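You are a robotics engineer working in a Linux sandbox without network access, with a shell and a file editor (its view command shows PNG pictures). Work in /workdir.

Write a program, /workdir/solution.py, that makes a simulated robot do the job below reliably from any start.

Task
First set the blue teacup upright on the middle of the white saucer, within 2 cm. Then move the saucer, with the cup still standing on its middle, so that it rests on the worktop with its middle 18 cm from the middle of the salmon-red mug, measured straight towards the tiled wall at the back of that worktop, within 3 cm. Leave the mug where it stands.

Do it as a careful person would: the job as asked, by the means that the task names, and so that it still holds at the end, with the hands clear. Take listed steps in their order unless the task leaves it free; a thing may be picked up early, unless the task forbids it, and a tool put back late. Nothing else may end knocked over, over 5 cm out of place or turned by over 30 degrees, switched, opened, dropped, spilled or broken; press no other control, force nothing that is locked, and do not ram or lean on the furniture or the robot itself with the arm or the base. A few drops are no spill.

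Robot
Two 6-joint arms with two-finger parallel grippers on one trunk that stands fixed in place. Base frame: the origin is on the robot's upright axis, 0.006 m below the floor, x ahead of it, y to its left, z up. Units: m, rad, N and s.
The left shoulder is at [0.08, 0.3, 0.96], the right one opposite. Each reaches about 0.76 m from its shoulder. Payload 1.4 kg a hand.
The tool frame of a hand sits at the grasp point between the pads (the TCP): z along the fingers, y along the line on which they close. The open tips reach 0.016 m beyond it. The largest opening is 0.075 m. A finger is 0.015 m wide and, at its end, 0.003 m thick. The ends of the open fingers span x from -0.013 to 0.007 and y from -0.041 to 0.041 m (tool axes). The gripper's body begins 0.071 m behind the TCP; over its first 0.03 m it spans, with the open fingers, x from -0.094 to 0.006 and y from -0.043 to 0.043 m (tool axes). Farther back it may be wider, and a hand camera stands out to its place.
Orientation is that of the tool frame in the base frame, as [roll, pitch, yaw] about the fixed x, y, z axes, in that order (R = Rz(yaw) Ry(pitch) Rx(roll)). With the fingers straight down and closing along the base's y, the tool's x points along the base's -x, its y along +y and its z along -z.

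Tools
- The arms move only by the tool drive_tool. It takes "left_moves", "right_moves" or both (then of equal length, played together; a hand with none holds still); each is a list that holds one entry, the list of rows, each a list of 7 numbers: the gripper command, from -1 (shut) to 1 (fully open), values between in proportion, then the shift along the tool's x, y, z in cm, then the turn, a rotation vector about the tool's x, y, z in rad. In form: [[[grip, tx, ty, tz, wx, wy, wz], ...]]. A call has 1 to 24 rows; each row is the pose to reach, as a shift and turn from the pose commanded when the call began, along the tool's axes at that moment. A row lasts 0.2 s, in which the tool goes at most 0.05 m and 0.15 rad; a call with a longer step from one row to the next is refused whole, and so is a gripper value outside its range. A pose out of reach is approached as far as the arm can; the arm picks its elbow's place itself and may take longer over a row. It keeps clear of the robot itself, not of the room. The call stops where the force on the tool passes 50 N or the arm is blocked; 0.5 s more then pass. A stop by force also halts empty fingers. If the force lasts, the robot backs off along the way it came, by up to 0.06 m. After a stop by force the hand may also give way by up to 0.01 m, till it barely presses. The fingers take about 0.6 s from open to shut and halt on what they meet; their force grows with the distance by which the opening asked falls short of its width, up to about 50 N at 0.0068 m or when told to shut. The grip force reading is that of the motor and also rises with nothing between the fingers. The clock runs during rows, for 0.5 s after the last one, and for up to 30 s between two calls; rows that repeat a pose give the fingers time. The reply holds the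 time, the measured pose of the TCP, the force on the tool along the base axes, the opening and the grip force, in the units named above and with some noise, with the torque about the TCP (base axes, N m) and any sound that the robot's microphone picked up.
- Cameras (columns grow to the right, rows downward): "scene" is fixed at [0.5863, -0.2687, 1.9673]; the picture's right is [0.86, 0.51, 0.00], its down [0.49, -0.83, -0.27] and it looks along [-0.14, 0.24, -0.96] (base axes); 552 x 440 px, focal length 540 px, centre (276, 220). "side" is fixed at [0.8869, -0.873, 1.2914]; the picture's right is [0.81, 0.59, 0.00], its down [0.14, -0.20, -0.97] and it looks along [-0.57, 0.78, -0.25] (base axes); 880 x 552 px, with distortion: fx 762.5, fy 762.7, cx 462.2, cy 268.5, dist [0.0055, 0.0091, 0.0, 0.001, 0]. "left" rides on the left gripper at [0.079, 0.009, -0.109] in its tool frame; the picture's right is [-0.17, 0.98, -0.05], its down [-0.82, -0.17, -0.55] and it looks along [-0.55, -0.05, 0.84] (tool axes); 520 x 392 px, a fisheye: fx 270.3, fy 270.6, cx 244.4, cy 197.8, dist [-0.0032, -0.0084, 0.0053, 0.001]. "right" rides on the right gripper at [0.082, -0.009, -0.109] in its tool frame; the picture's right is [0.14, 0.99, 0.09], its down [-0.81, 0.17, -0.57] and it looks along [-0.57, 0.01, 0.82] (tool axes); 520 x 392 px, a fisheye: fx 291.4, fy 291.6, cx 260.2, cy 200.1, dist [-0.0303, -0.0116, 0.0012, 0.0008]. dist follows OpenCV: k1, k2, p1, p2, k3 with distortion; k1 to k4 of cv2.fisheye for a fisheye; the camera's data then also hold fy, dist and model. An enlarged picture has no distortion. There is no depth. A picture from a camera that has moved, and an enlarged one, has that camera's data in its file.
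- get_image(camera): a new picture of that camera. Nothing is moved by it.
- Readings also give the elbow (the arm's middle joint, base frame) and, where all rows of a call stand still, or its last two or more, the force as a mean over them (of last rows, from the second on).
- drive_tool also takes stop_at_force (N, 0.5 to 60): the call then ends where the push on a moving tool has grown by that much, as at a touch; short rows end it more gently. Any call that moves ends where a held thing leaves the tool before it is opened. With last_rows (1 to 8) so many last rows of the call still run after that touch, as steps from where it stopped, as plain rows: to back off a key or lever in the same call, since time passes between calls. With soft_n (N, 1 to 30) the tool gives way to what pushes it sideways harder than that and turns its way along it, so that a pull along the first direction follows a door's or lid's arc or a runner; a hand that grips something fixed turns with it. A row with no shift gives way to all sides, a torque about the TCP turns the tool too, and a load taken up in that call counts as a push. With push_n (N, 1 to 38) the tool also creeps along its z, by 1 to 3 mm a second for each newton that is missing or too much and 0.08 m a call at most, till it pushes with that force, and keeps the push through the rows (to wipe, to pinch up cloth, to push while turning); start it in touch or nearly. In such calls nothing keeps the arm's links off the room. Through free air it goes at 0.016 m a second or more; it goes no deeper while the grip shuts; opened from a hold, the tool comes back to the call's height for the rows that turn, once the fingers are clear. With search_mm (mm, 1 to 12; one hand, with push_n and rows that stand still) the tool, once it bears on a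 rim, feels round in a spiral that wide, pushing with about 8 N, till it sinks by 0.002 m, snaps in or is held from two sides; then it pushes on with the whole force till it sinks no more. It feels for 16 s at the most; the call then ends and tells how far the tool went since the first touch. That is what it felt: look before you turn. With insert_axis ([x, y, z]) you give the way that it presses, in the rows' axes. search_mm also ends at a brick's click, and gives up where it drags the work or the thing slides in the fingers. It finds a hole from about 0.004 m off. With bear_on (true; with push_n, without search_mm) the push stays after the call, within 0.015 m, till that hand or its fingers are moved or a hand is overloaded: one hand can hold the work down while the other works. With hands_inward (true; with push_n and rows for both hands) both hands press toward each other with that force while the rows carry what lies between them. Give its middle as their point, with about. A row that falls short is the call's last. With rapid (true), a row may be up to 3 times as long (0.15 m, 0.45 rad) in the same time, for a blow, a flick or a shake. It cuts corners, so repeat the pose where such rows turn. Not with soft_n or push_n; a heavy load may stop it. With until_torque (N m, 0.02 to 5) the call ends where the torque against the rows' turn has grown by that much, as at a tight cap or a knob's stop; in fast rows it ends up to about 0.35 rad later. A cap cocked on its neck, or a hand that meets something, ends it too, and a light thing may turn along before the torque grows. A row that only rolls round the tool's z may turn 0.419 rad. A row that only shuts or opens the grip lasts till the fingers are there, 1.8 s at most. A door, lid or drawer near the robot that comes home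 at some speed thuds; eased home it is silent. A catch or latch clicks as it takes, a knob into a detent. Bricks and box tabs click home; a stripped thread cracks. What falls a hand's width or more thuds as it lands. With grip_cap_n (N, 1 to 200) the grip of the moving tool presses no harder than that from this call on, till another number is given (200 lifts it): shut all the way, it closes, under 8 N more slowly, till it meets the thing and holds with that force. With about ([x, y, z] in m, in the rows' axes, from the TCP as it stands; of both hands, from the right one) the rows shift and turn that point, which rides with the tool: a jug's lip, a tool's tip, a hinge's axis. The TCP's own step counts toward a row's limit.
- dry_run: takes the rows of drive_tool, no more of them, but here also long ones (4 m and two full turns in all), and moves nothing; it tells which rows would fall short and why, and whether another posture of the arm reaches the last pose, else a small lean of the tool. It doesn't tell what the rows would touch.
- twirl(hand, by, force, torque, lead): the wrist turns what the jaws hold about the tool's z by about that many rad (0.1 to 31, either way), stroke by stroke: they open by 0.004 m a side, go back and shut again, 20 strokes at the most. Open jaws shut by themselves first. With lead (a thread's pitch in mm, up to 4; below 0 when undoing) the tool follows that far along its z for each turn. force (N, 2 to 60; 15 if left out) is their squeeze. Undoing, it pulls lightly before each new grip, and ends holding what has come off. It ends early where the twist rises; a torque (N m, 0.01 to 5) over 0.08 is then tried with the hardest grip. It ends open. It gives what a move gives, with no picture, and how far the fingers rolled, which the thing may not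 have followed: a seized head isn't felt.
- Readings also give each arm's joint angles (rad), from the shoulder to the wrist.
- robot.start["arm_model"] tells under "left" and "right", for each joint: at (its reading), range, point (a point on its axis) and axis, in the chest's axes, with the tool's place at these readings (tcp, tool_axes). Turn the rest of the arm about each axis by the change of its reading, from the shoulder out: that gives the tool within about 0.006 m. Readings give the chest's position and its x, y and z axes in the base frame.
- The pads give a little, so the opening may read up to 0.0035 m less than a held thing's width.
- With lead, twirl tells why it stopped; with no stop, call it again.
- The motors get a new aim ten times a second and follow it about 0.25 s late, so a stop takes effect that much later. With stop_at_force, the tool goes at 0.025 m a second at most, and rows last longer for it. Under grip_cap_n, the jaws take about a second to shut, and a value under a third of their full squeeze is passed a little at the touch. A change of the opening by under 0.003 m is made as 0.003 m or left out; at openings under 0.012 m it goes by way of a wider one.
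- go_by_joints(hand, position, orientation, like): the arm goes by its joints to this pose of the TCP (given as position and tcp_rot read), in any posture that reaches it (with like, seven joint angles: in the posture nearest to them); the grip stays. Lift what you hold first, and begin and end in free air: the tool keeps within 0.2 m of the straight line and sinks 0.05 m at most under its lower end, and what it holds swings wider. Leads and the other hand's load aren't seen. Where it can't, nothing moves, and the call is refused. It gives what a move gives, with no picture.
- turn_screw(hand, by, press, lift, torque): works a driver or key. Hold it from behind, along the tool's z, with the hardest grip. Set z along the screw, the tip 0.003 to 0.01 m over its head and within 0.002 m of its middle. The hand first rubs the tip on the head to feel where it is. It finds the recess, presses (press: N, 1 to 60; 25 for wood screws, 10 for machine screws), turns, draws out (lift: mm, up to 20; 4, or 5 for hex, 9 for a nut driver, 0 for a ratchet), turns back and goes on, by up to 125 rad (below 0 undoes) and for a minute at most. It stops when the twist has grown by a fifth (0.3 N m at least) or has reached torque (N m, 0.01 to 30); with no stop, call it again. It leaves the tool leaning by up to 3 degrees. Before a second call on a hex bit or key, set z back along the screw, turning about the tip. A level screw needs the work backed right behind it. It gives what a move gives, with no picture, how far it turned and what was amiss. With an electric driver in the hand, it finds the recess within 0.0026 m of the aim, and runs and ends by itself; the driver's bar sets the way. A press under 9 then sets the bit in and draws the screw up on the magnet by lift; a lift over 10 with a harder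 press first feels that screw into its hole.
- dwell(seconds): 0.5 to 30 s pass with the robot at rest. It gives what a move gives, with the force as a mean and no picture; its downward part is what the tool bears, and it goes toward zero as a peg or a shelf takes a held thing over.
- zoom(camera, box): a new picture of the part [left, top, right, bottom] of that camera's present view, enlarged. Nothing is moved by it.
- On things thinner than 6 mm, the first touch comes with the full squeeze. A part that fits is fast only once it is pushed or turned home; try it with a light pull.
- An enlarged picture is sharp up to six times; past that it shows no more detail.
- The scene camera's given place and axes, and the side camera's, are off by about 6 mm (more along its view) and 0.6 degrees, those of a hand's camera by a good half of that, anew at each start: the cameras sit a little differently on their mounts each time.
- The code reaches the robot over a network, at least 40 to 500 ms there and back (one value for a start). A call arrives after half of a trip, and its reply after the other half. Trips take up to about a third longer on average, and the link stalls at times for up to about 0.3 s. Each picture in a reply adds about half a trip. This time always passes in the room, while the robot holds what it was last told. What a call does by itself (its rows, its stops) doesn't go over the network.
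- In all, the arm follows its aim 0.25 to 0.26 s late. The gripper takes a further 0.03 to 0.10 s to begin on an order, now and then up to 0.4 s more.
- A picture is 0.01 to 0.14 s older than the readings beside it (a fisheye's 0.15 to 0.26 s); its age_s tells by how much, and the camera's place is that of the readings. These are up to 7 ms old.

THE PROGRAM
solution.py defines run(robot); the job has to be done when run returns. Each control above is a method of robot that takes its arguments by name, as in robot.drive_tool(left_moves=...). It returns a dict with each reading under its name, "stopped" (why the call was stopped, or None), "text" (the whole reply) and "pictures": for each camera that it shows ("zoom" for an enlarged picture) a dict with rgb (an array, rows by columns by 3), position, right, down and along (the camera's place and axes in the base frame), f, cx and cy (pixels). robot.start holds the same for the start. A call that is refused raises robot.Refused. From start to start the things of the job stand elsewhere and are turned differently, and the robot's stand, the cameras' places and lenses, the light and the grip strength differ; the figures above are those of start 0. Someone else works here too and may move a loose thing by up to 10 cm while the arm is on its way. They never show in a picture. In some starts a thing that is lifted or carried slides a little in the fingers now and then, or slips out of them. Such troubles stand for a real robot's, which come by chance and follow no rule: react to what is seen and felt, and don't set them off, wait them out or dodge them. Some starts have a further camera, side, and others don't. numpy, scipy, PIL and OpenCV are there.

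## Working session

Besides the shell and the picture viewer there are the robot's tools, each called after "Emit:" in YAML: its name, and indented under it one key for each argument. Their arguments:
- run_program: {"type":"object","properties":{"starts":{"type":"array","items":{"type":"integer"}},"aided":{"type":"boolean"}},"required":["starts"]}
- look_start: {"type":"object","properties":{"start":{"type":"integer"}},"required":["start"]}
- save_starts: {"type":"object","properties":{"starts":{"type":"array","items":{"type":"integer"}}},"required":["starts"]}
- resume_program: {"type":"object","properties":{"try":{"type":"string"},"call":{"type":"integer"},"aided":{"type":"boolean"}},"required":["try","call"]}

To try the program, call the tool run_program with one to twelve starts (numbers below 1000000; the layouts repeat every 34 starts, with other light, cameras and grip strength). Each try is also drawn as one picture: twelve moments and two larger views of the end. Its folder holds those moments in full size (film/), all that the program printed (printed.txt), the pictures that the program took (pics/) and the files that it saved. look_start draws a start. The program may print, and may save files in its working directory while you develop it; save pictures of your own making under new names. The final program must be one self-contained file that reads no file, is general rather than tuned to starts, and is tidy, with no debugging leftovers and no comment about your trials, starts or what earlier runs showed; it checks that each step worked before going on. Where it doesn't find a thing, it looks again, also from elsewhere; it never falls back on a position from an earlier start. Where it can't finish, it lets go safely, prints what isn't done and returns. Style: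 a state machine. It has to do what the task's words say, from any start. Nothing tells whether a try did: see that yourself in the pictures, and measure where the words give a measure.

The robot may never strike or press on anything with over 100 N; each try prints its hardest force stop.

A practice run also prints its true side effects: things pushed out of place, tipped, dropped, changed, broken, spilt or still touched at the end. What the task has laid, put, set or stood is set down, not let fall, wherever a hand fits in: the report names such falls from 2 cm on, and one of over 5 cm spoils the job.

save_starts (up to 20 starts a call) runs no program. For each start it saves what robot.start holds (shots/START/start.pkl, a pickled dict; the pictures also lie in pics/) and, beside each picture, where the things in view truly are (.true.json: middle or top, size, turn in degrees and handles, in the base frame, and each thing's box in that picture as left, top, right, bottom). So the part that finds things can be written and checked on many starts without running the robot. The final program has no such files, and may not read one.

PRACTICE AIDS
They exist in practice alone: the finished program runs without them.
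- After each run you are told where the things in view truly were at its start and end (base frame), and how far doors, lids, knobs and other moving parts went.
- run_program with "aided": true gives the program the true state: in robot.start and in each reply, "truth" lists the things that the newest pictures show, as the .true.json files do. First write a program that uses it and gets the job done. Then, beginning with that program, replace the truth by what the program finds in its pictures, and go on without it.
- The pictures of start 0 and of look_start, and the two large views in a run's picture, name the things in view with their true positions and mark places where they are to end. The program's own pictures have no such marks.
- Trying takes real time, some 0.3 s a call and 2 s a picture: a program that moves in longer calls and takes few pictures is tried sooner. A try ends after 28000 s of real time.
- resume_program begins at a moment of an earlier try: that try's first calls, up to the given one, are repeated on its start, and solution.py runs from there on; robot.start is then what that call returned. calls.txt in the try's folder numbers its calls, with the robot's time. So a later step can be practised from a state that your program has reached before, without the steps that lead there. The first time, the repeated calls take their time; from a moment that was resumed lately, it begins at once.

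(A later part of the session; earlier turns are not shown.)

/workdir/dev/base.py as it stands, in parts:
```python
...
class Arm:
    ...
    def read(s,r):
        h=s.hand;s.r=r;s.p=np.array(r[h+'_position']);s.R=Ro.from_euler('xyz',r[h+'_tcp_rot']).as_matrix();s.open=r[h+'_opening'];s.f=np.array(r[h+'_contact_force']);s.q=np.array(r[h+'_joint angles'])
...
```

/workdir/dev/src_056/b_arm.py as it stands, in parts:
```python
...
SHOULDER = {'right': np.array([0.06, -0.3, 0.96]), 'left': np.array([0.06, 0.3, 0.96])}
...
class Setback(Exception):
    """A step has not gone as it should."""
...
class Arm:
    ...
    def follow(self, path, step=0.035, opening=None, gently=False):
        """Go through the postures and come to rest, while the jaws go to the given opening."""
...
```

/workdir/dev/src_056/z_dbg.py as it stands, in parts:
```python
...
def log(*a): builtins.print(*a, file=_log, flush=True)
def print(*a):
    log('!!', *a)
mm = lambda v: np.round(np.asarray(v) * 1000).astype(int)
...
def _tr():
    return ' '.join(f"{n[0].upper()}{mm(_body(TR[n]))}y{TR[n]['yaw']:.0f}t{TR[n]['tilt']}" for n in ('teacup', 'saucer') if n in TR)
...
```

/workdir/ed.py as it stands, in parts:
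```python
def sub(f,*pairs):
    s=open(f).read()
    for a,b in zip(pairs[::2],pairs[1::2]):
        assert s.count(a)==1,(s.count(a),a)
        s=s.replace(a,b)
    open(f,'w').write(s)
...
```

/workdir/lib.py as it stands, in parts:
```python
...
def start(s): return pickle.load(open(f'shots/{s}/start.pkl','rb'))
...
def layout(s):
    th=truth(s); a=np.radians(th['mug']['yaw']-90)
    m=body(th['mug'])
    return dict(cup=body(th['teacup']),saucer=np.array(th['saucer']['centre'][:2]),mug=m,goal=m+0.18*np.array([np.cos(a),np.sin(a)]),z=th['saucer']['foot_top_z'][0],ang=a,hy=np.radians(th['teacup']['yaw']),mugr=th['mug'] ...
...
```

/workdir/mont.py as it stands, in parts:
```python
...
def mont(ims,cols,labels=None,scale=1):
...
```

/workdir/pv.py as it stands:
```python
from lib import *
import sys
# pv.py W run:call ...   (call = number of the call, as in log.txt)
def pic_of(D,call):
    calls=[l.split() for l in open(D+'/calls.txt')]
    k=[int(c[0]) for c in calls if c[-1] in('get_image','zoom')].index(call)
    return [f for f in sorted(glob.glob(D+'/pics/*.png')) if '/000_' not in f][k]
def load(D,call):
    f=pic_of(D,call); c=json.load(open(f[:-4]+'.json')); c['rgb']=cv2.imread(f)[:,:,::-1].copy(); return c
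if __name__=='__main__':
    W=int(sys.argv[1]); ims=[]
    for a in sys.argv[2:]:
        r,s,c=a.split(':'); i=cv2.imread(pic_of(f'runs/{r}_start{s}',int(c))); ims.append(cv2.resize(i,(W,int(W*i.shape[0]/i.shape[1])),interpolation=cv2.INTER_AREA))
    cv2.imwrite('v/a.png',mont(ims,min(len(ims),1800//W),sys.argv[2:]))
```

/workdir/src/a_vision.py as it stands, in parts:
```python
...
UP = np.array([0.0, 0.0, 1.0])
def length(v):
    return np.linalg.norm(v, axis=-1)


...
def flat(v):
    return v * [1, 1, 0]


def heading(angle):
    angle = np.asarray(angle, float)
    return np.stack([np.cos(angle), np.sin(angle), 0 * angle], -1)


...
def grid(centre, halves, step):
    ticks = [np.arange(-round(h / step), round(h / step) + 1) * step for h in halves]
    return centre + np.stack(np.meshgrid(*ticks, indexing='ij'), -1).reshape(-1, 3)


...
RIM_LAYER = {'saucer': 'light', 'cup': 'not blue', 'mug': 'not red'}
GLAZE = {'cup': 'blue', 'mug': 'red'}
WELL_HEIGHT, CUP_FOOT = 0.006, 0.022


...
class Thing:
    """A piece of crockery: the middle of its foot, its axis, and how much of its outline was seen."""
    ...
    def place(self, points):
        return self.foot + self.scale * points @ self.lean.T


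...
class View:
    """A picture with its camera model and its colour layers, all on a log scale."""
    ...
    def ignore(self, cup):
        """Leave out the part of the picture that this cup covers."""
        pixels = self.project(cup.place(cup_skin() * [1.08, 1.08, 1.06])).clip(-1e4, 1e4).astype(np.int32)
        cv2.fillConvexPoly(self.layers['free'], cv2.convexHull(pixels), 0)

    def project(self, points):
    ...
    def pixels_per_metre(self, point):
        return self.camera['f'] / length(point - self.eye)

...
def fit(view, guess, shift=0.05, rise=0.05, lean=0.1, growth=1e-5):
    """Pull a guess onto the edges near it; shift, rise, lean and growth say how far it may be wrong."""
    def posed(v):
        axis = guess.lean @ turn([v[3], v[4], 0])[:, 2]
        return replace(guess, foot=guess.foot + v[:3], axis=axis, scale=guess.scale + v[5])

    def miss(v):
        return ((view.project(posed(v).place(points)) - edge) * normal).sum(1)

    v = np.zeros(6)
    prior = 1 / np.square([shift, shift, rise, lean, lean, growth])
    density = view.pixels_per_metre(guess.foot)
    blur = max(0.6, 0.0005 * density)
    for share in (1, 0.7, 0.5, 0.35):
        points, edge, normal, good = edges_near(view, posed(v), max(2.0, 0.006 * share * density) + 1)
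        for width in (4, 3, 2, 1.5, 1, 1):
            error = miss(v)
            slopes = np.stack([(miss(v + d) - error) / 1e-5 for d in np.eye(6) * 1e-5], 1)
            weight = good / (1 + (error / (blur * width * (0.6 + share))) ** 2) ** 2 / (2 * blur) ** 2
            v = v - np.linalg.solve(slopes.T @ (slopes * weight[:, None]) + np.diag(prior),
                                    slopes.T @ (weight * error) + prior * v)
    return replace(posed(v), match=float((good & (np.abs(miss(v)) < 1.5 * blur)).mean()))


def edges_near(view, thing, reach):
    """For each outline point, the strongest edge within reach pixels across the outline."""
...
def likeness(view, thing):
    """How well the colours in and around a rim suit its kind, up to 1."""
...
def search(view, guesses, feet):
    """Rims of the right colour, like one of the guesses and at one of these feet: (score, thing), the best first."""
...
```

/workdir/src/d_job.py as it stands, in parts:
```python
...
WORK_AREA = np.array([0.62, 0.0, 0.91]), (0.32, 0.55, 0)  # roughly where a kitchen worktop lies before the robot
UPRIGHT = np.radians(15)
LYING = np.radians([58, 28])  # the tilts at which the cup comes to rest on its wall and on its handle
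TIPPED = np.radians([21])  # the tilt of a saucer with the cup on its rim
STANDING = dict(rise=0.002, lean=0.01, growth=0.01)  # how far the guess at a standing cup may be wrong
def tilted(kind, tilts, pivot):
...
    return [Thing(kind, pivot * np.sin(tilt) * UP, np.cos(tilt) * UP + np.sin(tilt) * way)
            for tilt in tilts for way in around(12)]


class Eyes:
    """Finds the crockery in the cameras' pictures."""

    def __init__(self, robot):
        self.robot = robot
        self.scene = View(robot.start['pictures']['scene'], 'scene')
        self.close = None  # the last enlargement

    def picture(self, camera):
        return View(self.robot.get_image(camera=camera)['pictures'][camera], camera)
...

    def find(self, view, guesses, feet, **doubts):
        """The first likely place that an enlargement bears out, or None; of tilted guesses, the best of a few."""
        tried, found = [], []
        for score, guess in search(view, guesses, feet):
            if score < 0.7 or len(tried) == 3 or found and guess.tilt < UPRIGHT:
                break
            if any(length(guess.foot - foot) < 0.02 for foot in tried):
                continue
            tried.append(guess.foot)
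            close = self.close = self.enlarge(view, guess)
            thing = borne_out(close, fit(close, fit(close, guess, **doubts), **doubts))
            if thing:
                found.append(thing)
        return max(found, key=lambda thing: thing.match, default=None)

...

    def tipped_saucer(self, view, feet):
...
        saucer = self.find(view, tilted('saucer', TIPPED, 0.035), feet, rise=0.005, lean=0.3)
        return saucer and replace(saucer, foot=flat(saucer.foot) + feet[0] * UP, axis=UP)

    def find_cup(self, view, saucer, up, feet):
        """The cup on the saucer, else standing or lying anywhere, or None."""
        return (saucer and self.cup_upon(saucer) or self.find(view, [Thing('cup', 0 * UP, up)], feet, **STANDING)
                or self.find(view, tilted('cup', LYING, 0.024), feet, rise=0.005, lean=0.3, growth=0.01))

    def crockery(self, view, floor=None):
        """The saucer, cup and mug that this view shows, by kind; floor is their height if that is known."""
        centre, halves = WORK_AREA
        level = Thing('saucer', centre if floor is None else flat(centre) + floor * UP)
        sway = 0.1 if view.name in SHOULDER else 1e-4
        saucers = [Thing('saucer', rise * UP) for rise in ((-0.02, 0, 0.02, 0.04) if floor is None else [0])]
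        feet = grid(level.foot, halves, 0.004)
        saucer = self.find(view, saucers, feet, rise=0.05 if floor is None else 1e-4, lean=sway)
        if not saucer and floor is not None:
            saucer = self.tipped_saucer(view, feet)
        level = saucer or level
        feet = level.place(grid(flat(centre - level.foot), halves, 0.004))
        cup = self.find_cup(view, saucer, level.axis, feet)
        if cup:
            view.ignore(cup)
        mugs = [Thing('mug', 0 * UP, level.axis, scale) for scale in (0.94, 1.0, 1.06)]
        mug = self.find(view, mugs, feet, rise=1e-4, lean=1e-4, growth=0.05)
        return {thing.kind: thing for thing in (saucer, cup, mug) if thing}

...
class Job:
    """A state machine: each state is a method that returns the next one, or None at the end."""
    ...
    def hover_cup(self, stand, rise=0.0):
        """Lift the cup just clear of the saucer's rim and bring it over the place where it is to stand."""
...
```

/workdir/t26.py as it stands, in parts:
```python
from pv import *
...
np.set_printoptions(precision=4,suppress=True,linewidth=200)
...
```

```bash
cd /workdir && diff -rq src dev/src_056; sed -n '20,75p' runs/057_start272/log.txt | cut -c1-150; grep '!!' runs/057_start272/log.txt
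```

```text
Files src/d_job.py and dev/src_056/d_job.py differ
  14 shut7 [ 610 -158  965] o0.0051 T[ 658 -156  951]y-79t17 S[ 477 -122  925]y-28t0
  15 shut15 [ 610 -158  965] o0.0051 T[ 658 -157  951]y-79t17 S[ 477 -122  925]y-28t0
  16 shut30 [ 610 -158  965] o0.0049 T[ 658 -157  951]y-79t17 S[ 477 -122  925]y-28t0
== carry_cup call 16 t=26.2 
  17 go [ 601 -160  977] err[ -4  -1 -15] b24 e0.54 L1.5 o0.0049 T[ 648 -159  963]y-79t17 S[ 477 -122  925]y-28t0
     TEXT ['stopped in row 5 (right hand): the held thing left the tool; the commanded pose is now the measured one']
!! carry_cup: stopped in row 5 (right hand): the held thing left the tool; the commanded pose is now the measured one
== let_go call 18 t=30.4 
  19 go [ 616 -156 1019] err[0 0 0] b31 e0.51 L0.0 o0.039 T[ 670 -148  946]y-71t0 S[ 477 -122  925]y-28t0
  20 go [ 602 -157 1057] err[ 0  0 -3] b31 e0.24 L0.0 o0.039 T[ 670 -148  946]y-71t0 S[ 477 -122  925]y-28t0
== withdraw call 20 t=34.2 
  21 go [ 259 -215 1067] err[-1  1  4] b31 e1.81 L0.0 o0.039 T[ 670 -148  946]y-71t0 S[ 477 -122  925]y-28t0
== survey call 22 t=39.8 
  23 search saucer [(1.5, [476, -132]), (0.87, [924, -120]), (0.74, [740, 268])]
  24 fit saucer [ 477 -131  935] ax[0. 0.] s1.000 m1.00
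  24 fit saucer [ 477 -131  935] ax[0. 0.] s1.000 m1.00
  24 fit cup [470 -98 942] ax[-0. -0.] s1.000 m0.15
  24 search cup [(1.47, [668, -156]), (0.88, [612, 252]), (0.87, [712, 276])]
  25 fit cup [ 668 -157  936] ax[-0.  0.] s1.013 m0.90
  25 fit cup [ 668 -157  936] ax[-0.  1.] s1.014 m0.92
  25 search mug [(1.39, [468, 0]), (1.3, [464, 0]), (0.99, [516, 156])]
  26 fit mug [470   2 935] ax[0. 0.] s0.976 m0.55
  26 fit mug [470   2 935] ax[0. 0.] s0.975 m0.54
== reach_for_cup call 26 t=39.8 
  28 go [ 584 -154 1051] err[-2  0 -1] b27 e0.31 L0.0 o0.039 T[ 670 -148  946]y-71t0 S[ 477 -122  925]y-28t0
== pinch_cup call 28 t=50.4 ('right', -1, 0, 0)
  29 fit cup [ 663 -147  913] ax[1. 1.] s1.000 m0.87
  30 go [ 609 -144  999] err[ 1 -2  2] b25 e0.29 L0.0 o0.039 T[ 670 -148  946]y-71t0 S[ 477 -122  925]y-28t0
  31 fit cup [ 666 -145  912] ax[1. 0.] s1.000 m0.80
  32 go [ 613 -140  995] err[ 0 -1 -3] b25 e0.26 L0.0 o0.039 T[ 670 -148  946]y-71t0 S[ 477 -122  925]y-28t0
  33 go [ 623 -140  966] err[0 0 2] b26 e0.45 L0.0 o0.039 T[ 670 -148  946]y-71t0 S[ 477 -122  925]y-28t0
  34 shut7 [ 621 -141  962] o0.0047 T[ 667 -145  953]y-68t19 S[ 477 -122  925]y-28t0
  35 shut15 [ 621 -140  962] o0.0049 T[ 667 -145  953]y-68t19 S[ 477 -122  925]y-28t0
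  36 shut30 [ 621 -140  962] o0.0047 T[ 667 -145  953]y-68t19 S[ 477 -122  925]y-28t0
== carry_cup call 36 t=62.7 
  37 go [ 613 -142  978] err[ -2   0 -12] b26 e0.51 L1.5 o0.0047 T[ 659 -147  968]y-68t20 S[ 477 -122  925]y-28t0
  38 go [ 616 -142  985] err[ 1  0 -4] b28 e0.53 L3.0 o0.0047 T[ 661 -146  977]y-68t21 S[ 477 -122  925]y-28t0
  39 go [ 616 -141  989] err[1 1 0] b28 e0.53 L3.6 o0.0047 T[ 662 -146  982]y-68t22 S[ 477 -122  925]y-28t0
  40 fit cup [ 675 -145  948] ax[-21.  -1.] s1.000 m0.51
  41 go [ 434 -133 1004] err[-3  0  1] b11 e1.04 L3.6 o0.0047 T[ 474 -120  980]y-40t4 S[ 477 -122  925]y-28t0
== place_cup call 41 t=72.0 
  42 fit cup [ 475 -117  947] ax[-3. -2.] s1.000 m0.70
  42 fit saucer [ 473 -119  915] ax[ 2. -0.] s1.000 m0.62
  43 go [ 434 -133  998] err[-2  0  2] b5 e0.90 L3.6 o0.0047 T[ 472 -120  969]y-40t1 S[ 477 -122  925]y-28t0
  44 fit cup [ 470 -119  937] ax[ 2. -0.] s1.000 m0.68
  44 fit saucer [ 473 -121  916] ax[2. 0.] s1.000 m0.61
  45 go [ 435 -134  989] err[-2  1  0] b5 e0.94 L3.6 o0.0047 T[ 472 -121  960]y-40t2 S[ 477 -122  925]y-28t0
  46 go [ 435 -134  983] err[-3  1  0] b5 e0.96 L3.6 o0.0047 T[ 472 -121  953]y-40t2 S[ 477 -122  925]y-28t0
  47 go [ 436 -134  981] err[-1  0  1] b5 e0.98 L0.0 o0.0047 T[ 474 -120  953]y-40t1 S[ 479 -121  925]y-28t0
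  48 go [ 436 -134  984] err[-1  0  1] b5 e0.96 L0.0 o0.0127 T[ 473 -120  953]y-40t0 S[ 479 -121  925]y-28t0
== let_go call 48 t=82.0 
  49 go [ 436 -134  984] err[0 0 0] b5 e0.96 L0.0 o0.0296 T[ 473 -120  953]y-40t0 S[ 479 -121  925]y-28t0
  50 go [ 445 -131 1028] err[ 1  1 -1] b8 e0.72 L0.0 o0.0296 T[ 473 -120  953]y-40t0 S[ 479 -121  925]y-28t0
== withdraw call 50 t=86.0 
  51 go [ 237 -198 1060] err[-3 -2  2] b30 e1.82 L0.0 o0.0296 T[ 473 -120  953]y-40t0 S[ 479 -121  925]y-28t0
== survey call 52 t=90.5 
!! carry_cup: stopped in row 5 (right hand): the held thing left the tool; the commanded pose is now the measured one
!! Done: the cup stands on the saucer, and the saucer behind the mug.
!! END cup [-5 -3] t0 saucer [2 4] t=135.6
```

Emit:
resume_program:
  try: "056_start272"
  call: 25
  aided: true

```text
start 272: the program ran to its end; ended at 802 s after 622 calls; force stops 0; side effects: none; picture: runs/058_start272/film.png
truly, at the start (base frame, m): teacup middle [0.66, -0.175, 0.946], turned -86.0 degrees; saucer middle [0.477, -0.122, 0.925], turned -28.0 degrees; deep worktop top [0.881, -0.154, 0.916], turned -97.0 degrees; lid middle [0.403, -0.345, 1.01], turned -160.0 degrees; spice jar middle [0.403, -0.345, 0.965], turned -160.0 degrees; squash bottle middle [0.545, 0.195, 1.029], turned -151.0 degrees; squash bottle cap middle [0.545, 0.195, 1.139], turned -151.0 degrees; mug middle [0.473, 0.029, 0.961], turned 83.0 degrees; teaspoon middle [0.571, -0.545, 0.923], turned 34.0 degrees; top drawer unit drawer middle [0.526, -0.446, 0.784], slid to 0.0 (shut 0.0, open 0.475); trivet middle [0.61, -0.384, 0.924], turned -37.0 degrees
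truly, at the end (base frame, m): teacup middle [0.555, -0.142, 0.948], turned -64.0 degrees; saucer middle [0.482, -0.124, 0.938], turned -29.0 degrees; deep worktop top [0.881, -0.154, 0.916], turned -97.0 degrees; lid middle [0.403, -0.345, 1.01], turned -160.0 degrees; spice jar middle [0.403, -0.345, 0.965], turned -160.0 degrees; squash bottle middle [0.545, 0.195, 1.029], turned -151.0 degrees; squash bottle cap middle [0.545, 0.195, 1.139], turned -151.0 degrees; mug middle [0.473, 0.029, 0.961], turned 83.0 degrees; trivet middle [0.61, -0.384, 0.924], turned -37.0 degrees; top drawer unit drawer middle [0.526, -0.446, 0.784], slid to 0.0 (shut 0.0, open 0.475); teaspoon middle [0.571, -0.545, 0.923], turned 34.0 degrees
truly, parts that move: top drawer unit drawer slides from 0 (shut) to 475 (open) mm: 0 at the start, 0 to 0 on the way, 0 at the end
```

```bash
cd /workdir && sed -n '1,56p' runs/058_start272/log.txt | cut -c1-150; grep '!!' runs/058_start272/log.txt
```

```text
== survey call 2 t=48.4 
  3 search saucer [(1.03, [500, -140]), (1.01, [504, -140]), (0.98, [496, -140])]
  4 fit saucer [ 498 -141  937] ax[ 0. -0.] s1.000 m0.14
  4 fit saucer [ 497 -141  942] ax[ 0. -0.] s1.000 m0.18
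  5 fit saucer [ 502 -141  904] ax[0. 0.] s1.000 m0.12
  5 fit saucer [ 497 -141  944] ax[0. 0.] s1.000 m0.18
  6 fit saucer [ 495 -140  955] ax[ 0. -0.] s1.000 m0.21
  6 fit saucer [ 493 -140  965] ax[ 0. -0.] s1.000 m0.26
  6 search cup [(1.37, [560, -144]), (0.92, [472, -168]), (0.84, [728, 348])]
  7 fit cup [ 560 -145  910] ax[-0. -0.] s1.009 m0.52
  7 fit cup [ 560 -145  911] ax[ 0. -0.] s1.015 m0.50
  7 search mug [(1.36, [472, 4]), (1.29, [472, 4]), (0.96, [520, 160])]
  8 fit mug [476   4 910] ax[0. 0.] s1.000 m0.52
  8 fit mug [476   4 910] ax[0. 0.] s0.998 m0.48
  9 fit mug [520 165 910] ax[ 0. -0.] s1.155 m0.38
  9 fit mug [520 165 910] ax[-0. -0.] s1.159 m0.38
  10 fit mug [594 221 910] ax[-0.  0.] s1.000 m0.08
  10 fit mug [595 220 910] ax[-0. -0.] s1.017 m0.12
  11 go [ 250 -198 1234] err[ 2 -1 -3] b50 e0.91 L0.0 o0.038 T[ 549 -130  948]y-64t8 S[ 482 -124  938]y-29t25
  12 search saucer [(0.86, [940, -168]), (0.79, [892, -176]), (0.77, [896, -136])]
  13 fit saucer [ 945 -167  925] ax[1. 2.] s1.000 m0.21
  13 fit saucer [ 942 -168  926] ax[1. 3.] s1.000 m0.22
  14 fit saucer [ 873 -172  955] ax[ 5. -1.] s1.000 m0.21
  14 fit saucer [ 883 -168  952] ax[ 5. -3.] s1.000 m0.26
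  15 fit saucer [ 913 -140  886] ax[-2.  7.] s1.000 m0.29
  15 fit saucer [ 919 -138  884] ax[-3.  7.] s1.000 m0.31
  15 search cup [(1.2, [540, -140]), (1.03, [592, 236]), (0.92, [548, 188])]
  16 fit cup [ 538 -139  909] ax[ 0. -0.] s0.996 m0.19
  16 fit cup [ 537 -138  909] ax[ 0. -0.] s0.990 m0.21
  17 fit cup [581 233 910] ax[-0.  0.] s1.001 m0.12
  17 fit cup [578 231 910] ax[0. 0.] s0.999 m0.16
  18 fit cup [549 191 910] ax[0. 0.] s0.998 m0.11
  18 fit cup [549 191 910] ax[0. 0.] s0.997 m0.12
  18 search cup [(1.27, [888, -312]), (1.26, [880, -288]), (1.23, [880, -340])]
  19 fit cup [ 846 -312  926] ax[-38.   2.] s0.996 m0.31
  19 fit cup [ 856 -313  924] ax[-40.   3.] s0.993 m0.31
  20 fit cup [ 854 -310  927] ax[-42.  -0.] s0.997 m0.22
  20 fit cup [ 840 -306  927] ax[-36.  -3.] s0.997 m0.24
  21 fit cup [ 844 -324  928] ax[-37.  11.] s0.998 m0.27
  21 fit cup [ 843 -323  927] ax[-37.  11.] s0.996 m0.31
  21 search mug [(1.24, [448, -8]), (1.19, [464, 4]), (1.07, [440, -16])]
  22 fit mug [453  -2 910] ax[ 0. -0.] s0.967 m0.54
  22 fit mug [454  -1 910] ax[ 0. -0.] s0.965 m0.52
  24 go [ 251  196 1234] err[ 3 -2 -3] b50 e0.91 L0.0 o0.075 T[ 549 -130  948]y-64t8 S[ 482 -124  938]y-29t25
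  25 search saucer [(0.76, [920, -112]), (0.75, [372, -544]), (0.71, [872, -112])]
  26 fit saucer [ 948 -123  878] ax[-3.  3.] s1.000 m0.28
  26 fit saucer [ 969 -136  870] ax[-3.  3.] s1.000 m0.29
  27 fit saucer [ 372 -542  931] ax[-2. -2.] s1.000 m0.22
  27 fit saucer [ 371 -534  933] ax[-2. -4.] s1.000 m0.22
  28 fit saucer [ 902 -129  881] ax[-1.  6.] s1.000 m0.35
  28 fit saucer [ 924 -139  872] ax[-2.  6.] s1.000 m0.38
  28 search cup [(0.94, [684, 216]), (0.93, [524, -104]), (0.89, [472, 220])]
  29 fit cup [681 214 910] ax[ 0. -0.] s1.000 m0.09
  29 fit cup [681 215 910] ax[ 0. -0.] s0.999 m0.11
  30 fit cup [ 530 -105  910] ax[ 0. -0.] s0.998 m0.35
  30 fit cup [ 530 -105  910] ax[ 0. -0.] s0.997 m0.32
!! survey: no camera shows the saucer or mug
!! survey: no camera shows the saucer
!! survey: no camera shows the saucer
!! survey: no camera shows the saucer
!! survey: no camera shows the saucer
!! survey: no camera shows the saucer
!! survey: no camera shows the saucer
!! survey: no camera shows the saucer or mug
!! survey: no camera shows the saucer or mug
!! survey: no camera shows the saucer
!! survey: no camera shows the saucer
!! survey: no camera shows the saucer
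!! survey: no camera shows the saucer
!! survey: no camera shows the saucer
!! survey: no camera shows the saucer
!! survey: no camera shows the saucer or mug
!! survey: no camera shows the saucer
!! survey: no camera shows the saucer
!! Not done: the cup is not on the saucer, nor the saucer in its place.
!! END cup [67 -6] t8 saucer [-167 -113] t=801.4
```

```bash
cd /workdir && cat > t27.py <<'EOF'
from pv import *
for f in 'a_vision b_arm c_plan d_job'.split(): exec(open(f'src/{f}.py').read())
np.set_printoptions(precision=4,suppress=True,linewidth=200)
def overlay(v,t):
    im=v.camera['rgb'][:,:,::-1].copy(); d=v.pixels_per_metre(t.foot); blur=max(0.6,0.0005*d)
    P,e,n,g=edges_near(v,t,max(2,0.006*.35*d)+1); p=v.project(t.place(P)); ok=g&(np.abs(((p-e)*n).sum(1))<1.5*blur)
    c=v.project((t.foot+t.mouth)/2); h=0.075*d; k=440/(2*h); M=np.array([[k,0,-k*(c[0]-h)],[0,k,-k*(c[1]-h)]]); im=cv2.warpAffine(im,M,(440,440))
    for q,o in zip(p,ok): cv2.circle(im,tuple(int(x) for x in M@np.r_[q,1]),2,(0,255,0) if o else (0,0,255),-1)
    return im
def first_mug(D):
    calls=[l.split() for l in open(D+'/calls.txt')]; n=[int(c[0]) for c in calls if c[-1]=='get_image'][0]
    last=n
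    while calls[last][-1]=='zoom': last+=1
    v=View(load(D,n)); feet=grid(*WORK_AREA,0.004)
    z=View(load(D,n+1)); g=search(v,[Thing('saucer',r*UP) for r in(-.02,0,.02,.04)],feet)[0][1]; s=fit(z,fit(z,g,lean=1e-4),lean=1e-4)
    feet[:,2]=s.foot[2]; g=search(v,[Thing('mug',0*UP,UP,k) for k in(.94,1,1.06)],feet)[0][1]
    return View(load(D,last)),g
def one(D):
    z,g=first_mug(D); kw=dict(rise=1e-4,lean=1e-4,growth=.05); t=fit(z,fit(z,g,**kw),**kw); return t.match,D,overlay(z,t),z.camera,vars(g)
if __name__=='__main__':
    from multiprocessing import Pool
    with Pool(2) as p: R=sorted(p.map(one,[d for r in('039','040','047','051','056') for d in glob.glob(f'runs/{r}_*')]),key=lambda r:r[0])
    pickle.dump([(r[1],r[3],r[4]) for r in R],open('dev/mugs.pkl','wb'))
    print([(r[1][-3:],round(r[0],2)) for r in R]); cv2.imwrite('v/a.png',mont([r[2] for r in R[:8]],4,[r[1][-3:] for r in R[:8]]))
EOF
OMP_NUM_THREADS=1 python t27.py
```

```text
[('207', 0.0), ('255', 0.53), ('223', 0.56), ('224', 0.58), ('272', 0.6), ('211', 0.62), ('238', 0.62), ('215', 0.63), ('219', 0.63), ('273', 0.63), ('268', 0.64), ('225', 0.65), ('204', 0.66), ('258', 0.66), ('221', 0.67), ('246', 0.67), ('243', 0.67), ('259', 0.67), ('214', 0.68), ('249', 0.68), ('208', 0.69), ('257', 0.69), ('267', 0.69), ('218', 0.71), ('209', 0.72), ('206', 0.72), ('213', 0.72), ('216', 0.72), ('254', 0.72), ('252', 0.72), ('212', 0.73), ('245', 0.73), ('239', 0.73), ('260', 0.73), ('269', 0.73), ('217', 0.74), ('241', 0.74), ('247', 0.74), ('263', 0.74), ('205', 0.75), ('226', 0.75), ('227', 0.75), ('240', 0.75), ('256', 0.76), ('266', 0.76), ('242', 0.77), ('270', 0.77), ('265', 0.77), ('244', 0.78), ('261', 0.78), ('271', 0.78), ('210', 0.79), ('253', 0.79), ('222', 0.8), ('264', 0.81), ('262', 0.81), ('251',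 0.82), ('250', 0.82), ('220', 0.84), ('248', 0.86)]
```

View /workdir/v/a.png

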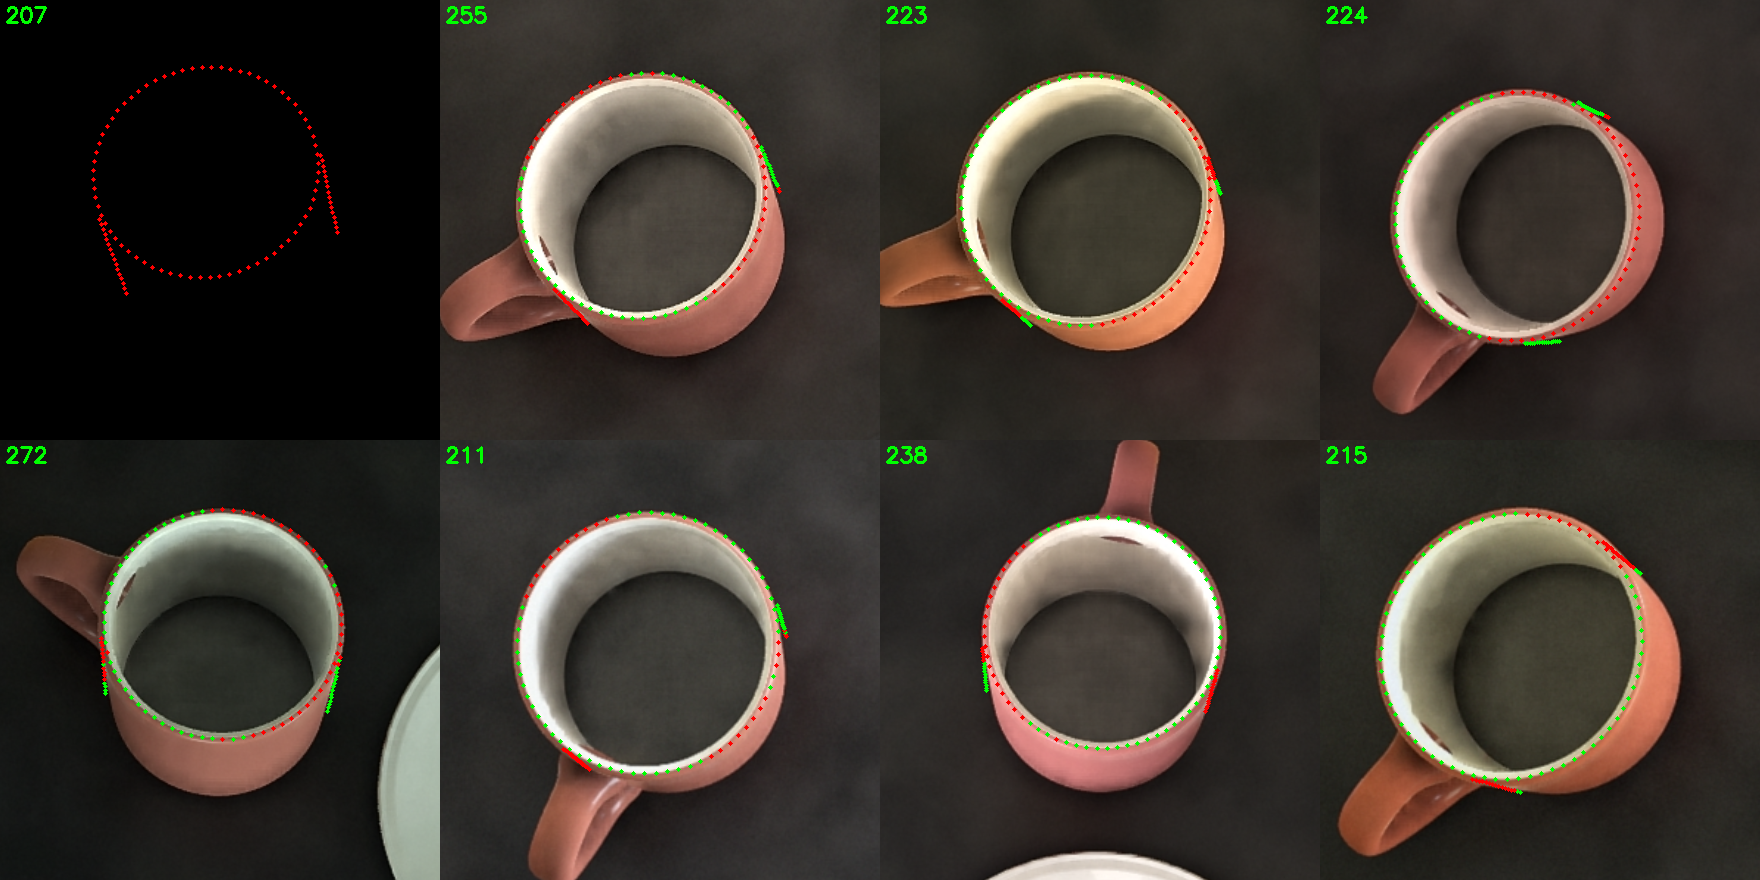

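```bash
cd /workdir && cat > t28.py <<'EOF'
from t27 import *
def tol(v,t):
    d=v.pixels_per_metre(t.foot); blur=max(0.6,0.0005*d)
    P,e,n,g=edges_near(v,t,max(2,0.006*.35*d)+1); p=v.project(t.place(P)); return [(g&(np.abs(((p-e)*n).sum(1))<k*blur)).mean() for k in(1.5,2,2.5,3)]
kw=dict(rise=1e-4,lean=1e-4,growth=.05); T=[]
for D,c,g in pickle.load(open('dev/mugs.pkl','rb'))[1:]:
    z=View(c); T.append(tol(z,fit(z,fit(z,Thing(**g),**kw),**kw)))
print('true',np.sort(T,0)[:4].T.round(2))
def up(v,g):
    half=min(0.1*v.pixels_per_metre(g.mouth)/v.size[1],0.4)*v.size; c=np.clip(v.project(g.mouth),half,v.size-half); k=v.size[0]/2/half[0]; o=c-half; C=dict(v.camera)
    C['rgb']=cv2.warpAffine(C['rgb'],np.array([[k,0,-k*o[0]+(k-1)/2],[0,k,-k*o[1]+(k-1)/2]]),tuple(int(x) for x in v.size),flags=cv2.INTER_CUBIC)
    C.update(f=C['f']*k,fy=C.get('fy',C['f'])*k,cx=(C['cx']-o[0])*k,cy=(C['cy']-o[1])*k); return View(C)
def false(s):
    v=View(start(s)['pictures']['scene']); L=layout(s); feet=grid(np.array([.62,0,L['z']]),WORK_AREA[1],0.004); out=[]; tried=[]
    v.ignore(Thing('cup',np.r_[L['cup'],L['z']])); R=search(v,[Thing('mug',0*UP,UP,k) for k in(.94,1,1.06)],feet)
    for sc,g in R:
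        if sc<0.7 or len(tried)==3: break
        if length(g.foot[:2]-L['mug'])<0.06 or any(length(g.foot-f)<.02 for f in tried): continue
        tried.append(g.foot); z=up(v,g); t=fit(z,fit(z,g,**kw),**kw)
        if likeness(z,t)>=0.3: out.append([*tol(z,t),sc,t.scale,s])
    return out,R[0][0],length(R[0][1].foot[:2]-L['mug'])
from multiprocessing import Pool
with Pool(2) as p: R=p.map(false,[*range(40),*range(102,136)])
F=np.array(sum([r[0] for r in R],[])); print(F[np.argsort(-F[:,2])][:12].round(2)); print('first: least score',min(r[1] for r in R),'worst place',max(r[2] for r in R))
EOF
OMP_NUM_THREADS=1 python t28.py; head -14 runs/039_start207/calls.txt | tr '\n' ';'
```

```text
true [[0.53 0.54 0.56 0.59]
 [0.63 0.64 0.64 0.66]
 [0.64 0.67 0.7  0.72]
 [0.68 0.73 0.73 0.77]]
[[  0.61   0.62   0.64   0.68   1.07   0.92 127.  ]
 [  0.43   0.45   0.47   0.47   0.9    0.99   2.  ]
 [  0.38   0.45   0.47   0.48   0.8    1.05  28.  ]
 [  0.38   0.42   0.47   0.51   1.09   1.02  12.  ]
 [  0.32   0.42   0.46   0.5    0.83   0.9   20.  ]
 [  0.35   0.38   0.45   0.46   1.     1.15 102.  ]
 [  0.35   0.41   0.44   0.45   0.77   1.15 120.  ]
 [  0.39   0.42   0.42   0.42   1.08   0.92  25.  ]
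 [  0.36   0.4    0.41   0.42   0.85   1.16   0.  ]
 [  0.31   0.38   0.4    0.44   1.03   1.08 108.  ]
 [  0.37   0.37   0.38   0.38   1.04   1.17  30.  ]
 [  0.3    0.35   0.38   0.38   0.92   1.13  22.  ]]
first: least score 0.9380935430526733 worst place 0.45230085609544163
1 2.1 s drive_tool;2 3.4 s go_by_joints;3 5.5 s drive_tool;4 6.9 s go_by_joints;5 7.0 s get_image;6 8.6 s zoom;7 9.2 s zoom;8 10.0 s zoom;9 10.3 s zoom;10 10.6 s zoom;11 10.9 s get_image;12 12.2 s zoom;13 13.0 s zoom;14 13.7 s zoom;
```

```bash
cd /workdir && grep -c EDGE_SPREAD src/a_vision.py; python - <<'EOF'
from ed import *
sub(A,
"""GLAZE = {'cup': 'blue', 'mug': 'red'}
""",
"""GLAZE = {'cup': 'blue', 'mug': 'red'}
EDGE_SPREAD = {'saucer': 1.5, 'cup': 1.5, 'mug': 2.2}  # in blur widths; the mug's rim shows a double edge
""",
"(np.abs(miss(v)) < 1.5 * blur)","(np.abs(miss(v)) < EDGE_SPREAD[guess.kind] * blur)")
sub(D,
"LYING = np.radians([58, 28])  # the tilts at which the cup comes to rest on its wall and on its handle",
"LYING = np.radians([58, 28, 12])  # the tilts at which the cup rests on its wall, its handle and the saucer's rim",
"TIPPED = np.radians([21])","TIPPED = np.radians([25, 12])",
"# the tilt of a saucer","# the tilts of a saucer",
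"found and guess.tilt < UPRIGHT:","found and len(guesses) < 12:",
"""    def tipped_saucer(self, view, feet):
""","""    def tipped_saucer(self, view, feet, floor):
""",
"""        saucer = self.find(view, tilted('saucer', TIPPED, 0.035), feet, rise=0.005, lean=0.3)
        return saucer and replace(saucer, foot=flat(saucer.foot) + feet[0] * UP, axis=UP)
""",
"""        saucer = self.find(view, tilted('saucer', TIPPED, SAUCER_FOOT), feet, best=True, rise=0.03, lean=0.3)
        if saucer and floor is None:
            floor = saucer.foot[2] - SAUCER_FOOT * np.sin(saucer.tilt)
        return saucer and replace(saucer, foot=flat(saucer.foot) + floor * UP, axis=UP)
""",
"""        if not saucer and floor is not None:
            saucer = self.tipped_saucer(view, feet)
""",
"""        if not saucer and view.name not in SHOULDER:
            saucer = self.tipped_saucer(view, feet, floor)
""",
"""    def find(self, view, guesses, feet, **doubts):
        \"\"\"The first likely place that an enlargement bears out, or None; of tilted guesses, the best of a few.\"\"\"
""",
"""    def find(self, view, guesses, feet, best=False, **doubts):
        \"\"\"The first likely place that an enlargement bears out, or the best of a few; else None.\"\"\"
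""",
"found and len(guesses) < 12:","found and not best:",
"tilted('cup', LYING, 0.024), feet, rise","tilted('cup', LYING, 0.024), feet, best=True, rise")
sub(A,"WELL_HEIGHT, CUP_FOOT = 0.006, 0.022","WELL_HEIGHT, CUP_FOOT, SAUCER_FOOT = 0.006, 0.022, 0.033")
EOF
cat > dev/h_drop.py <<'EOF'
MOST_ROUNDS=30
_drops=[(0.06,0),(0.045,60),(0.075,-70),(0.09,10),(0.065,170),(0.032,-20),(0.08,100)]
_pc=Job.place_cup
def place_cup(s):
    if not _drops: return _pc(s)
    d,a=_drops.pop(0); s.hover_cup(Thing('cup',s.world.saucer.foot+s.offset+d*heading(np.radians(a))))
    s.arm.follow([s.arm.posture],0.01,0.016); s.arm.follow([s.arm.posture],0.01,0.02)
    raise Setback(f'let fall at {d} {a}')
Job.place_cup=place_cup
_fail=[0]; _ob=Job.observe
def _o(s):
    try: w=_ob(s)
    except Setback:
        _fail[0]+=1
        if _fail[0]>1: s.rounds=99
        raise
    _fail[0]=0; log('!! seen cup',mm(w.cup.foot),f't{np.degrees(w.cup.tilt):.0f} m{w.cup.match:.2f} saucer',mm(w.saucer.foot),f'm{w.saucer.match:.2f} mug m{w.mug.match:.2f}',_tr()); return w
Job.observe=_o
EOF
./mk.sh dev/h_drop.py; sed -n '/^WORK_AREA/,/def borrow/p' src/d_job.py
```

```text
0
1319 solution.py
WORK_AREA = np.array([0.62, 0.0, 0.91]), (0.32, 0.55, 0)  # roughly where a kitchen worktop lies before the robot
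UPRIGHT = np.radians(15)
LYING = np.radians([58, 28, 12])  # the tilts at which the cup rests on its wall, its handle and the saucer's rim
TIPPED = np.radians([25, 12])  # the tilts of a saucer with the cup on its rim
STANDING = dict(rise=0.002, lean=0.01, growth=0.01)  # how far the guess at a standing cup may be wrong


def tilted(kind, tilts, pivot):
    """Guesses at a thing that has tipped to any side over an edge at this distance from its axis."""
    return [Thing(kind, pivot * np.sin(tilt) * UP, np.cos(tilt) * UP + np.sin(tilt) * way)
            for tilt in tilts for way in around(12)]


class Eyes:
    """Finds the crockery in the cameras' pictures."""

    def __init__(self, robot):
        self.robot = robot
        self.scene = View(robot.start['pictures']['scene'], 'scene')
        self.close = None  # the last enlargement

    def picture(self, camera):
        return View(self.robot.get_image(camera=camera)['pictures'][camera], camera)

    def enlarge(self, view, thing):
        half = min(0.1 * view.pixels_per_metre(thing.mouth) / view.size[1], 0.4) * view.size
        centre = np.clip(view.project(thing.mouth), half, view.size - half)
        box = [int(v) for v in (*(centre - half), *(centre + half))]
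        return View(self.robot.zoom(camera=view.name, box=box)['pictures']['zoom'])

    def find(self, view, guesses, feet, best=False, **doubts):
        """The first likely place that an enlargement bears out, or the best of a few; else None."""
        tried, found = [], []
        for score, guess in search(view, guesses, feet):
            if score < 0.7 or len(tried) == 3 or found and not best:
                break
            if any(length(guess.foot - foot) < 0.02 for foot in tried):
                continue
            tried.append(guess.foot)
            close = self.close = self.enlarge(view, guess)
            thing = borne_out(close, fit(close, fit(close, guess, **doubts), **doubts))
            if thing:
                found.append(thing)
        return max(found, key=lambda thing: thing.match, default=None)

    def cup_upon(self, saucer):
        """The cup on the saucer that was last enlarged, or None."""
        return borne_out(self.close, locate(self.close, cup_on(saucer), (0.04, 0.04, 0), **STANDING))

    def saucer_near(self, foot):
        """The saucer as the scene camera shows it near this place, or None."""
        guess = Thing('saucer', foot)
        self.close = self.enlarge(self.scene, guess)
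        return borne_out(self.close, locate(self.close, guess, (0.03, 0.03, 0), lean=1e-4, rise=1e-4))

    def tipped_saucer(self, view, feet, floor):
        """A saucer that the cup holds tipped, as it will rest once the cup is lifted, or None."""
        saucer = self.find(view, tilted('saucer', TIPPED, SAUCER_FOOT), feet, best=True, rise=0.03, lean=0.3)
        if saucer and floor is None:
            floor = saucer.foot[2] - SAUCER_FOOT * np.sin(saucer.tilt)
        return saucer and replace(saucer, foot=flat(saucer.foot) + floor * UP, axis=UP)

    def find_cup(self, view, saucer, up, feet):
        """The cup on the saucer, else standing or lying anywhere, or None."""
        return (saucer and self.cup_upon(saucer) or self.find(view, [Thing('cup', 0 * UP, up)], feet, **STANDING)
                or self.find(view, tilted('cup', LYING, 0.024), feet, best=True, rise=0.005, lean=0.3, growth=0.01))

    def crockery(self, view, floor=None):
        """The saucer, cup and mug that this view shows, by kind; floor is their height if that is known."""
        centre, halves = WORK_AREA
        level = Thing('saucer', centre if floor is None else flat(centre) + floor * UP)
        sway = 0.1 if view.name in SHOULDER else 1e-4
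        saucers = [Thing('saucer', rise * UP) for rise in ((-0.02, 0, 0.02, 0.04) if floor is None else [0])]
        feet = grid(level.foot, halves, 0.004)
        saucer = self.find(view, saucers, feet, rise=0.05 if floor is None else 1e-4, lean=sway)
        if not saucer and view.name not in SHOULDER:
            saucer = self.tipped_saucer(view, feet, floor)
        level = saucer or level
        feet = level.place(grid(flat(centre - level.foot), halves, 0.004))
        cup = self.find_cup(view, saucer, level.axis, feet)
        if cup:
            view.ignore(cup)
        mugs = [Thing('mug', 0 * UP, level.axis, scale) for scale in (0.94, 1.0, 1.06)]
        mug = self.find(view, mugs, feet, rise=1e-4, lean=1e-4, growth=0.05)
        return {thing.kind: thing for thing in (saucer, cup, mug) if thing}

    def borrow(self, things, seen):
```

Emit:
resume_program:
  try: "056_start272"
  call: 25
  aided: true

```text
start 272: the program ran to its end; ended at 648 s after 354 calls; force stops 0; side effects: none; picture: runs/059_start272/film.png
truly, at the start (base frame, m): teacup middle [0.66, -0.175, 0.946], turned -86.0 degrees; saucer middle [0.477, -0.122, 0.925], turned -28.0 degrees; deep worktop top [0.881, -0.154, 0.916], turned -97.0 degrees; lid middle [0.403, -0.345, 1.01], turned -160.0 degrees; spice jar middle [0.403, -0.345, 0.965], turned -160.0 degrees; squash bottle middle [0.545, 0.195, 1.029], turned -151.0 degrees; squash bottle cap middle [0.545, 0.195, 1.139], turned -151.0 degrees; mug middle [0.473, 0.029, 0.961], turned 83.0 degrees; teaspoon middle [0.571, -0.545, 0.923], turned 34.0 degrees; top drawer unit drawer middle [0.526, -0.446, 0.784], slid to 0.0 (shut 0.0, open 0.475); trivet middle [0.61, -0.384, 0.924],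 turned -37.0 degrees
truly, at the end (base frame, m): teacup middle [0.366, -0.141, 0.953], turned -64.0 degrees; saucer middle [0.378, -0.122, 0.925], turned -45.0 degrees; deep worktop top [0.881, -0.154, 0.916], turned -97.0 degrees; lid middle [0.403, -0.345, 1.01], turned -160.0 degrees; spice jar middle [0.403, -0.345, 0.965], turned -160.0 degrees; squash bottle middle [0.545, 0.195, 1.029], turned -151.0 degrees; squash bottle cap middle [0.545, 0.195, 1.139], turned -151.0 degrees; mug middle [0.473, 0.029, 0.961], turned 83.0 degrees; trivet middle [0.61, -0.384, 0.924], turned -37.0 degrees; top drawer unit drawer middle [0.526, -0.446, 0.784], slid to 0.0 (shut 0.0, open 0.475); teaspoon middle [0.571, -0.545, 0.923], turned 34.0 degrees
truly, parts that move: top drawer unit drawer slides from 0 (shut) to 475 (open) mm: 0 at the start, 0 to 0 on the way, 0 at the end
```

```bash
cd /workdir && grep -E '!!|Error' runs/059_start272/log.txt | cut -c1-170
```

```text
!! seen cup [ 552 -143  934] t0 m0.59 saucer [ 478 -132  935] m0.85 mug m0.81 T[ 549 -130  948]y-64t8 S[ 482 -124  938]y-29t25
!! pinch_cup: the fingers have missed the cup
!! seen cup [ 529 -150  935] t0 m0.67 saucer [ 457 -132  935] m0.82 mug m0.79 T[ 526 -138  948]y-67t8 S[ 461 -125  938]y-33t25
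!! place_cup: let fall at 0.06 0
!! seen cup [ 525 -132  958] t58 m0.90 saucer [ 441 -125  935] m1.00 mug m0.82 T[ 554 -122  944]y-72t58 S[ 441 -116  925]y-38t0
!! carry_cup: stopped in row 8 (right hand): the held thing left the tool; the commanded pose is now the measured one
!! seen cup [ 502 -107  935] t0 m0.91 saucer [ 443 -123  935] m0.85 mug m0.83 T[500 -96 947]y-58t6 S[ 431 -114  938]y-47t25
!! pinch_cup: the fingers have missed the cup
!! seen cup [ 525 -104  935] t0 m0.86 saucer [ 418 -122  935] m0.93 mug m0.79 T[527 -94 946]y-103t0 S[ 418 -113  925]y-46t0
!! pinch_cup: the fingers have missed the cup
!! seen cup [ 545 -103  935] t0 m0.91 saucer [ 398 -124  935] m1.00 mug m0.79 T[548 -93 946]y-129t0 S[ 398 -115  925]y-47t0
!! carry_cup: stopped in row 6 (right hand): the held thing left the tool; the commanded pose is now the measured one
!! seen cup [503 -92 935] t0 m0.90 saucer [ 386 -127  935] m1.00 mug m0.78 T[504 -82 946]y-101t0 S[ 386 -118  925]y-47t0
!! carry_cup: stopped in row 12 (right hand): the held thing left the tool; the commanded pose is now the measured one
!! seen cup [ 361 -139  941] t0 m0.99 saucer [ 378 -131  935] m0.94 mug m0.83 T[ 360 -129  953]y-64t0 S[ 378 -122  925]y-45t0
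!! pinch_cup: the cup has been moved
!! seen cup [ 361 -139  941] t0 m0.99 saucer [ 378 -131  935] m0.94 mug m0.80 T[ 360 -129  953]y-64t0 S[ 378 -122  925]y-45t0
!! pinch_cup: the cup has been moved
!! seen cup [ 361 -139  941] t0 m0.99 saucer [ 378 -131  935] m0.94 mug m0.82 T[ 360 -129  953]y-64t0 S[ 378 -122  925]y-45t0
!! pinch_cup: the cup has been moved
!! seen cup [ 361 -139  941] t0 m0.97 saucer [ 378 -131  935] m0.94 mug m0.82 T[ 360 -129  953]y-64t0 S[ 378 -122  925]y-45t0
!! pinch_cup: the cup has been moved
!! seen cup [ 361 -139  941] t0 m0.97 saucer [ 378 -131  935] m0.94 mug m0.78 T[ 360 -129  953]y-64t0 S[ 378 -122  925]y-45t0
!! pinch_cup: the cup has been moved
!! seen cup [ 361 -139  941] t0 m0.96 saucer [ 378 -131  935] m0.94 mug m0.78 T[ 360 -129  953]y-64t0 S[ 378 -122  925]y-45t0
!! pinch_cup: the cup has been moved
!! seen cup [ 361 -139  941] t0 m0.97 saucer [ 378 -131  935] m0.94 mug m0.80 T[ 360 -129  953]y-64t0 S[ 378 -122  925]y-45t0
!! pinch_cup: the cup has been moved
!! seen cup [ 361 -139  941] t0 m0.99 saucer [ 378 -131  935] m0.94 mug m0.83 T[ 360 -129  953]y-64t0 S[ 378 -122  925]y-45t0
!! pinch_cup: the cup has been moved
!! seen cup [ 361 -139  941] t0 m0.97 saucer [ 378 -131  935] m0.94 mug m0.81 T[ 360 -129  953]y-64t0 S[ 378 -122  925]y-45t0
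!! pinch_cup: the cup has been moved
!! seen cup [ 361 -139  941] t0 m0.97 saucer [ 378 -131  935] m0.94 mug m0.80 T[ 360 -129  953]y-64t0 S[ 378 -122  925]y-45t0
!! pinch_cup: the cup has been moved
!! seen cup [ 361 -139  941] t0 m0.99 saucer [ 378 -131  935] m0.94 mug m0.81 T[ 360 -129  953]y-64t0 S[ 378 -122  925]y-45t0
!! pinch_cup: the cup has been moved
!! seen cup [ 361 -139  941] t0 m0.97 saucer [ 378 -131  935] m0.94 mug m0.80 T[ 360 -129  953]y-64t0 S[ 378 -122  925]y-45t0
!! pinch_cup: the cup has been moved
!! seen cup [ 361 -139  941] t0 m0.99 saucer [ 378 -131  935] m0.94 mug m0.80 T[ 360 -129  953]y-64t0 S[ 378 -122  925]y-45t0
!! pinch_cup: the cup has been moved
!! seen cup [ 361 -139  941] t0 m1.00 saucer [ 378 -131  935] m0.94 mug m0.80 T[ 360 -129  953]y-64t0 S[ 378 -122  925]y-45t0
!! pinch_cup: the cup has been moved
!! seen cup [ 361 -139  941] t0 m0.97 saucer [ 378 -131  935] m0.94 mug m0.80 T[ 360 -129  953]y-64t0 S[ 378 -122  925]y-45t0
!! pinch_cup: the cup has been moved
!! seen cup [ 361 -139  941] t0 m0.99 saucer [ 378 -131  935] m0.94 mug m0.81 T[ 360 -129  953]y-64t0 S[ 378 -122  925]y-45t0
!! pinch_cup: the cup has been moved
!! seen cup [ 361 -139  941] t0 m0.99 saucer [ 378 -131  935] m0.94 mug m0.83 T[ 360 -129  953]y-64t0 S[ 378 -122  925]y-45t0
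!! pinch_cup: the cup has been moved
!! seen cup [ 361 -139  941] t0 m0.99 saucer [ 378 -131  935] m0.94 mug m0.81 T[ 360 -129  953]y-64t0 S[ 378 -122  925]y-45t0
!! pinch_cup: the cup has been moved
!! seen cup [ 361 -139  941] t0 m0.97 saucer [ 378 -131  935] m0.94 mug m0.82 T[ 360 -129  953]y-64t0 S[ 378 -122  925]y-45t0
!! pinch_cup: the cup has been moved
!! seen cup [ 361 -139  941] t0 m0.99 saucer [ 378 -131  935] m0.94 mug m0.83 T[ 360 -129  953]y-64t0 S[ 378 -122  925]y-45t0
!! pinch_cup: the cup has been moved
!! seen cup [ 361 -139  941] t0 m0.97 saucer [ 378 -131  935] m0.94 mug m0.79 T[ 360 -129  953]y-64t0 S[ 378 -122  925]y-45t0
!! pinch_cup: the cup has been moved
!! seen cup [ 361 -139  941] t0 m0.97 saucer [ 378 -131  935] m0.94 mug m0.80 T[ 360 -129  953]y-64t0 S[ 378 -122  925]y-45t0
!! pinch_cup: the cup has been moved
!! seen cup [ 361 -139  941] t0 m0.97 saucer [ 378 -131  935] m0.94 mug m0.80 T[ 360 -129  953]y-64t0 S[ 378 -122  925]y-45t0
!! Not done: the cup does not stand on the middle of the saucer.
!! END cup [-18  -7] t0 saucer [-271 -111] t=646.1
```

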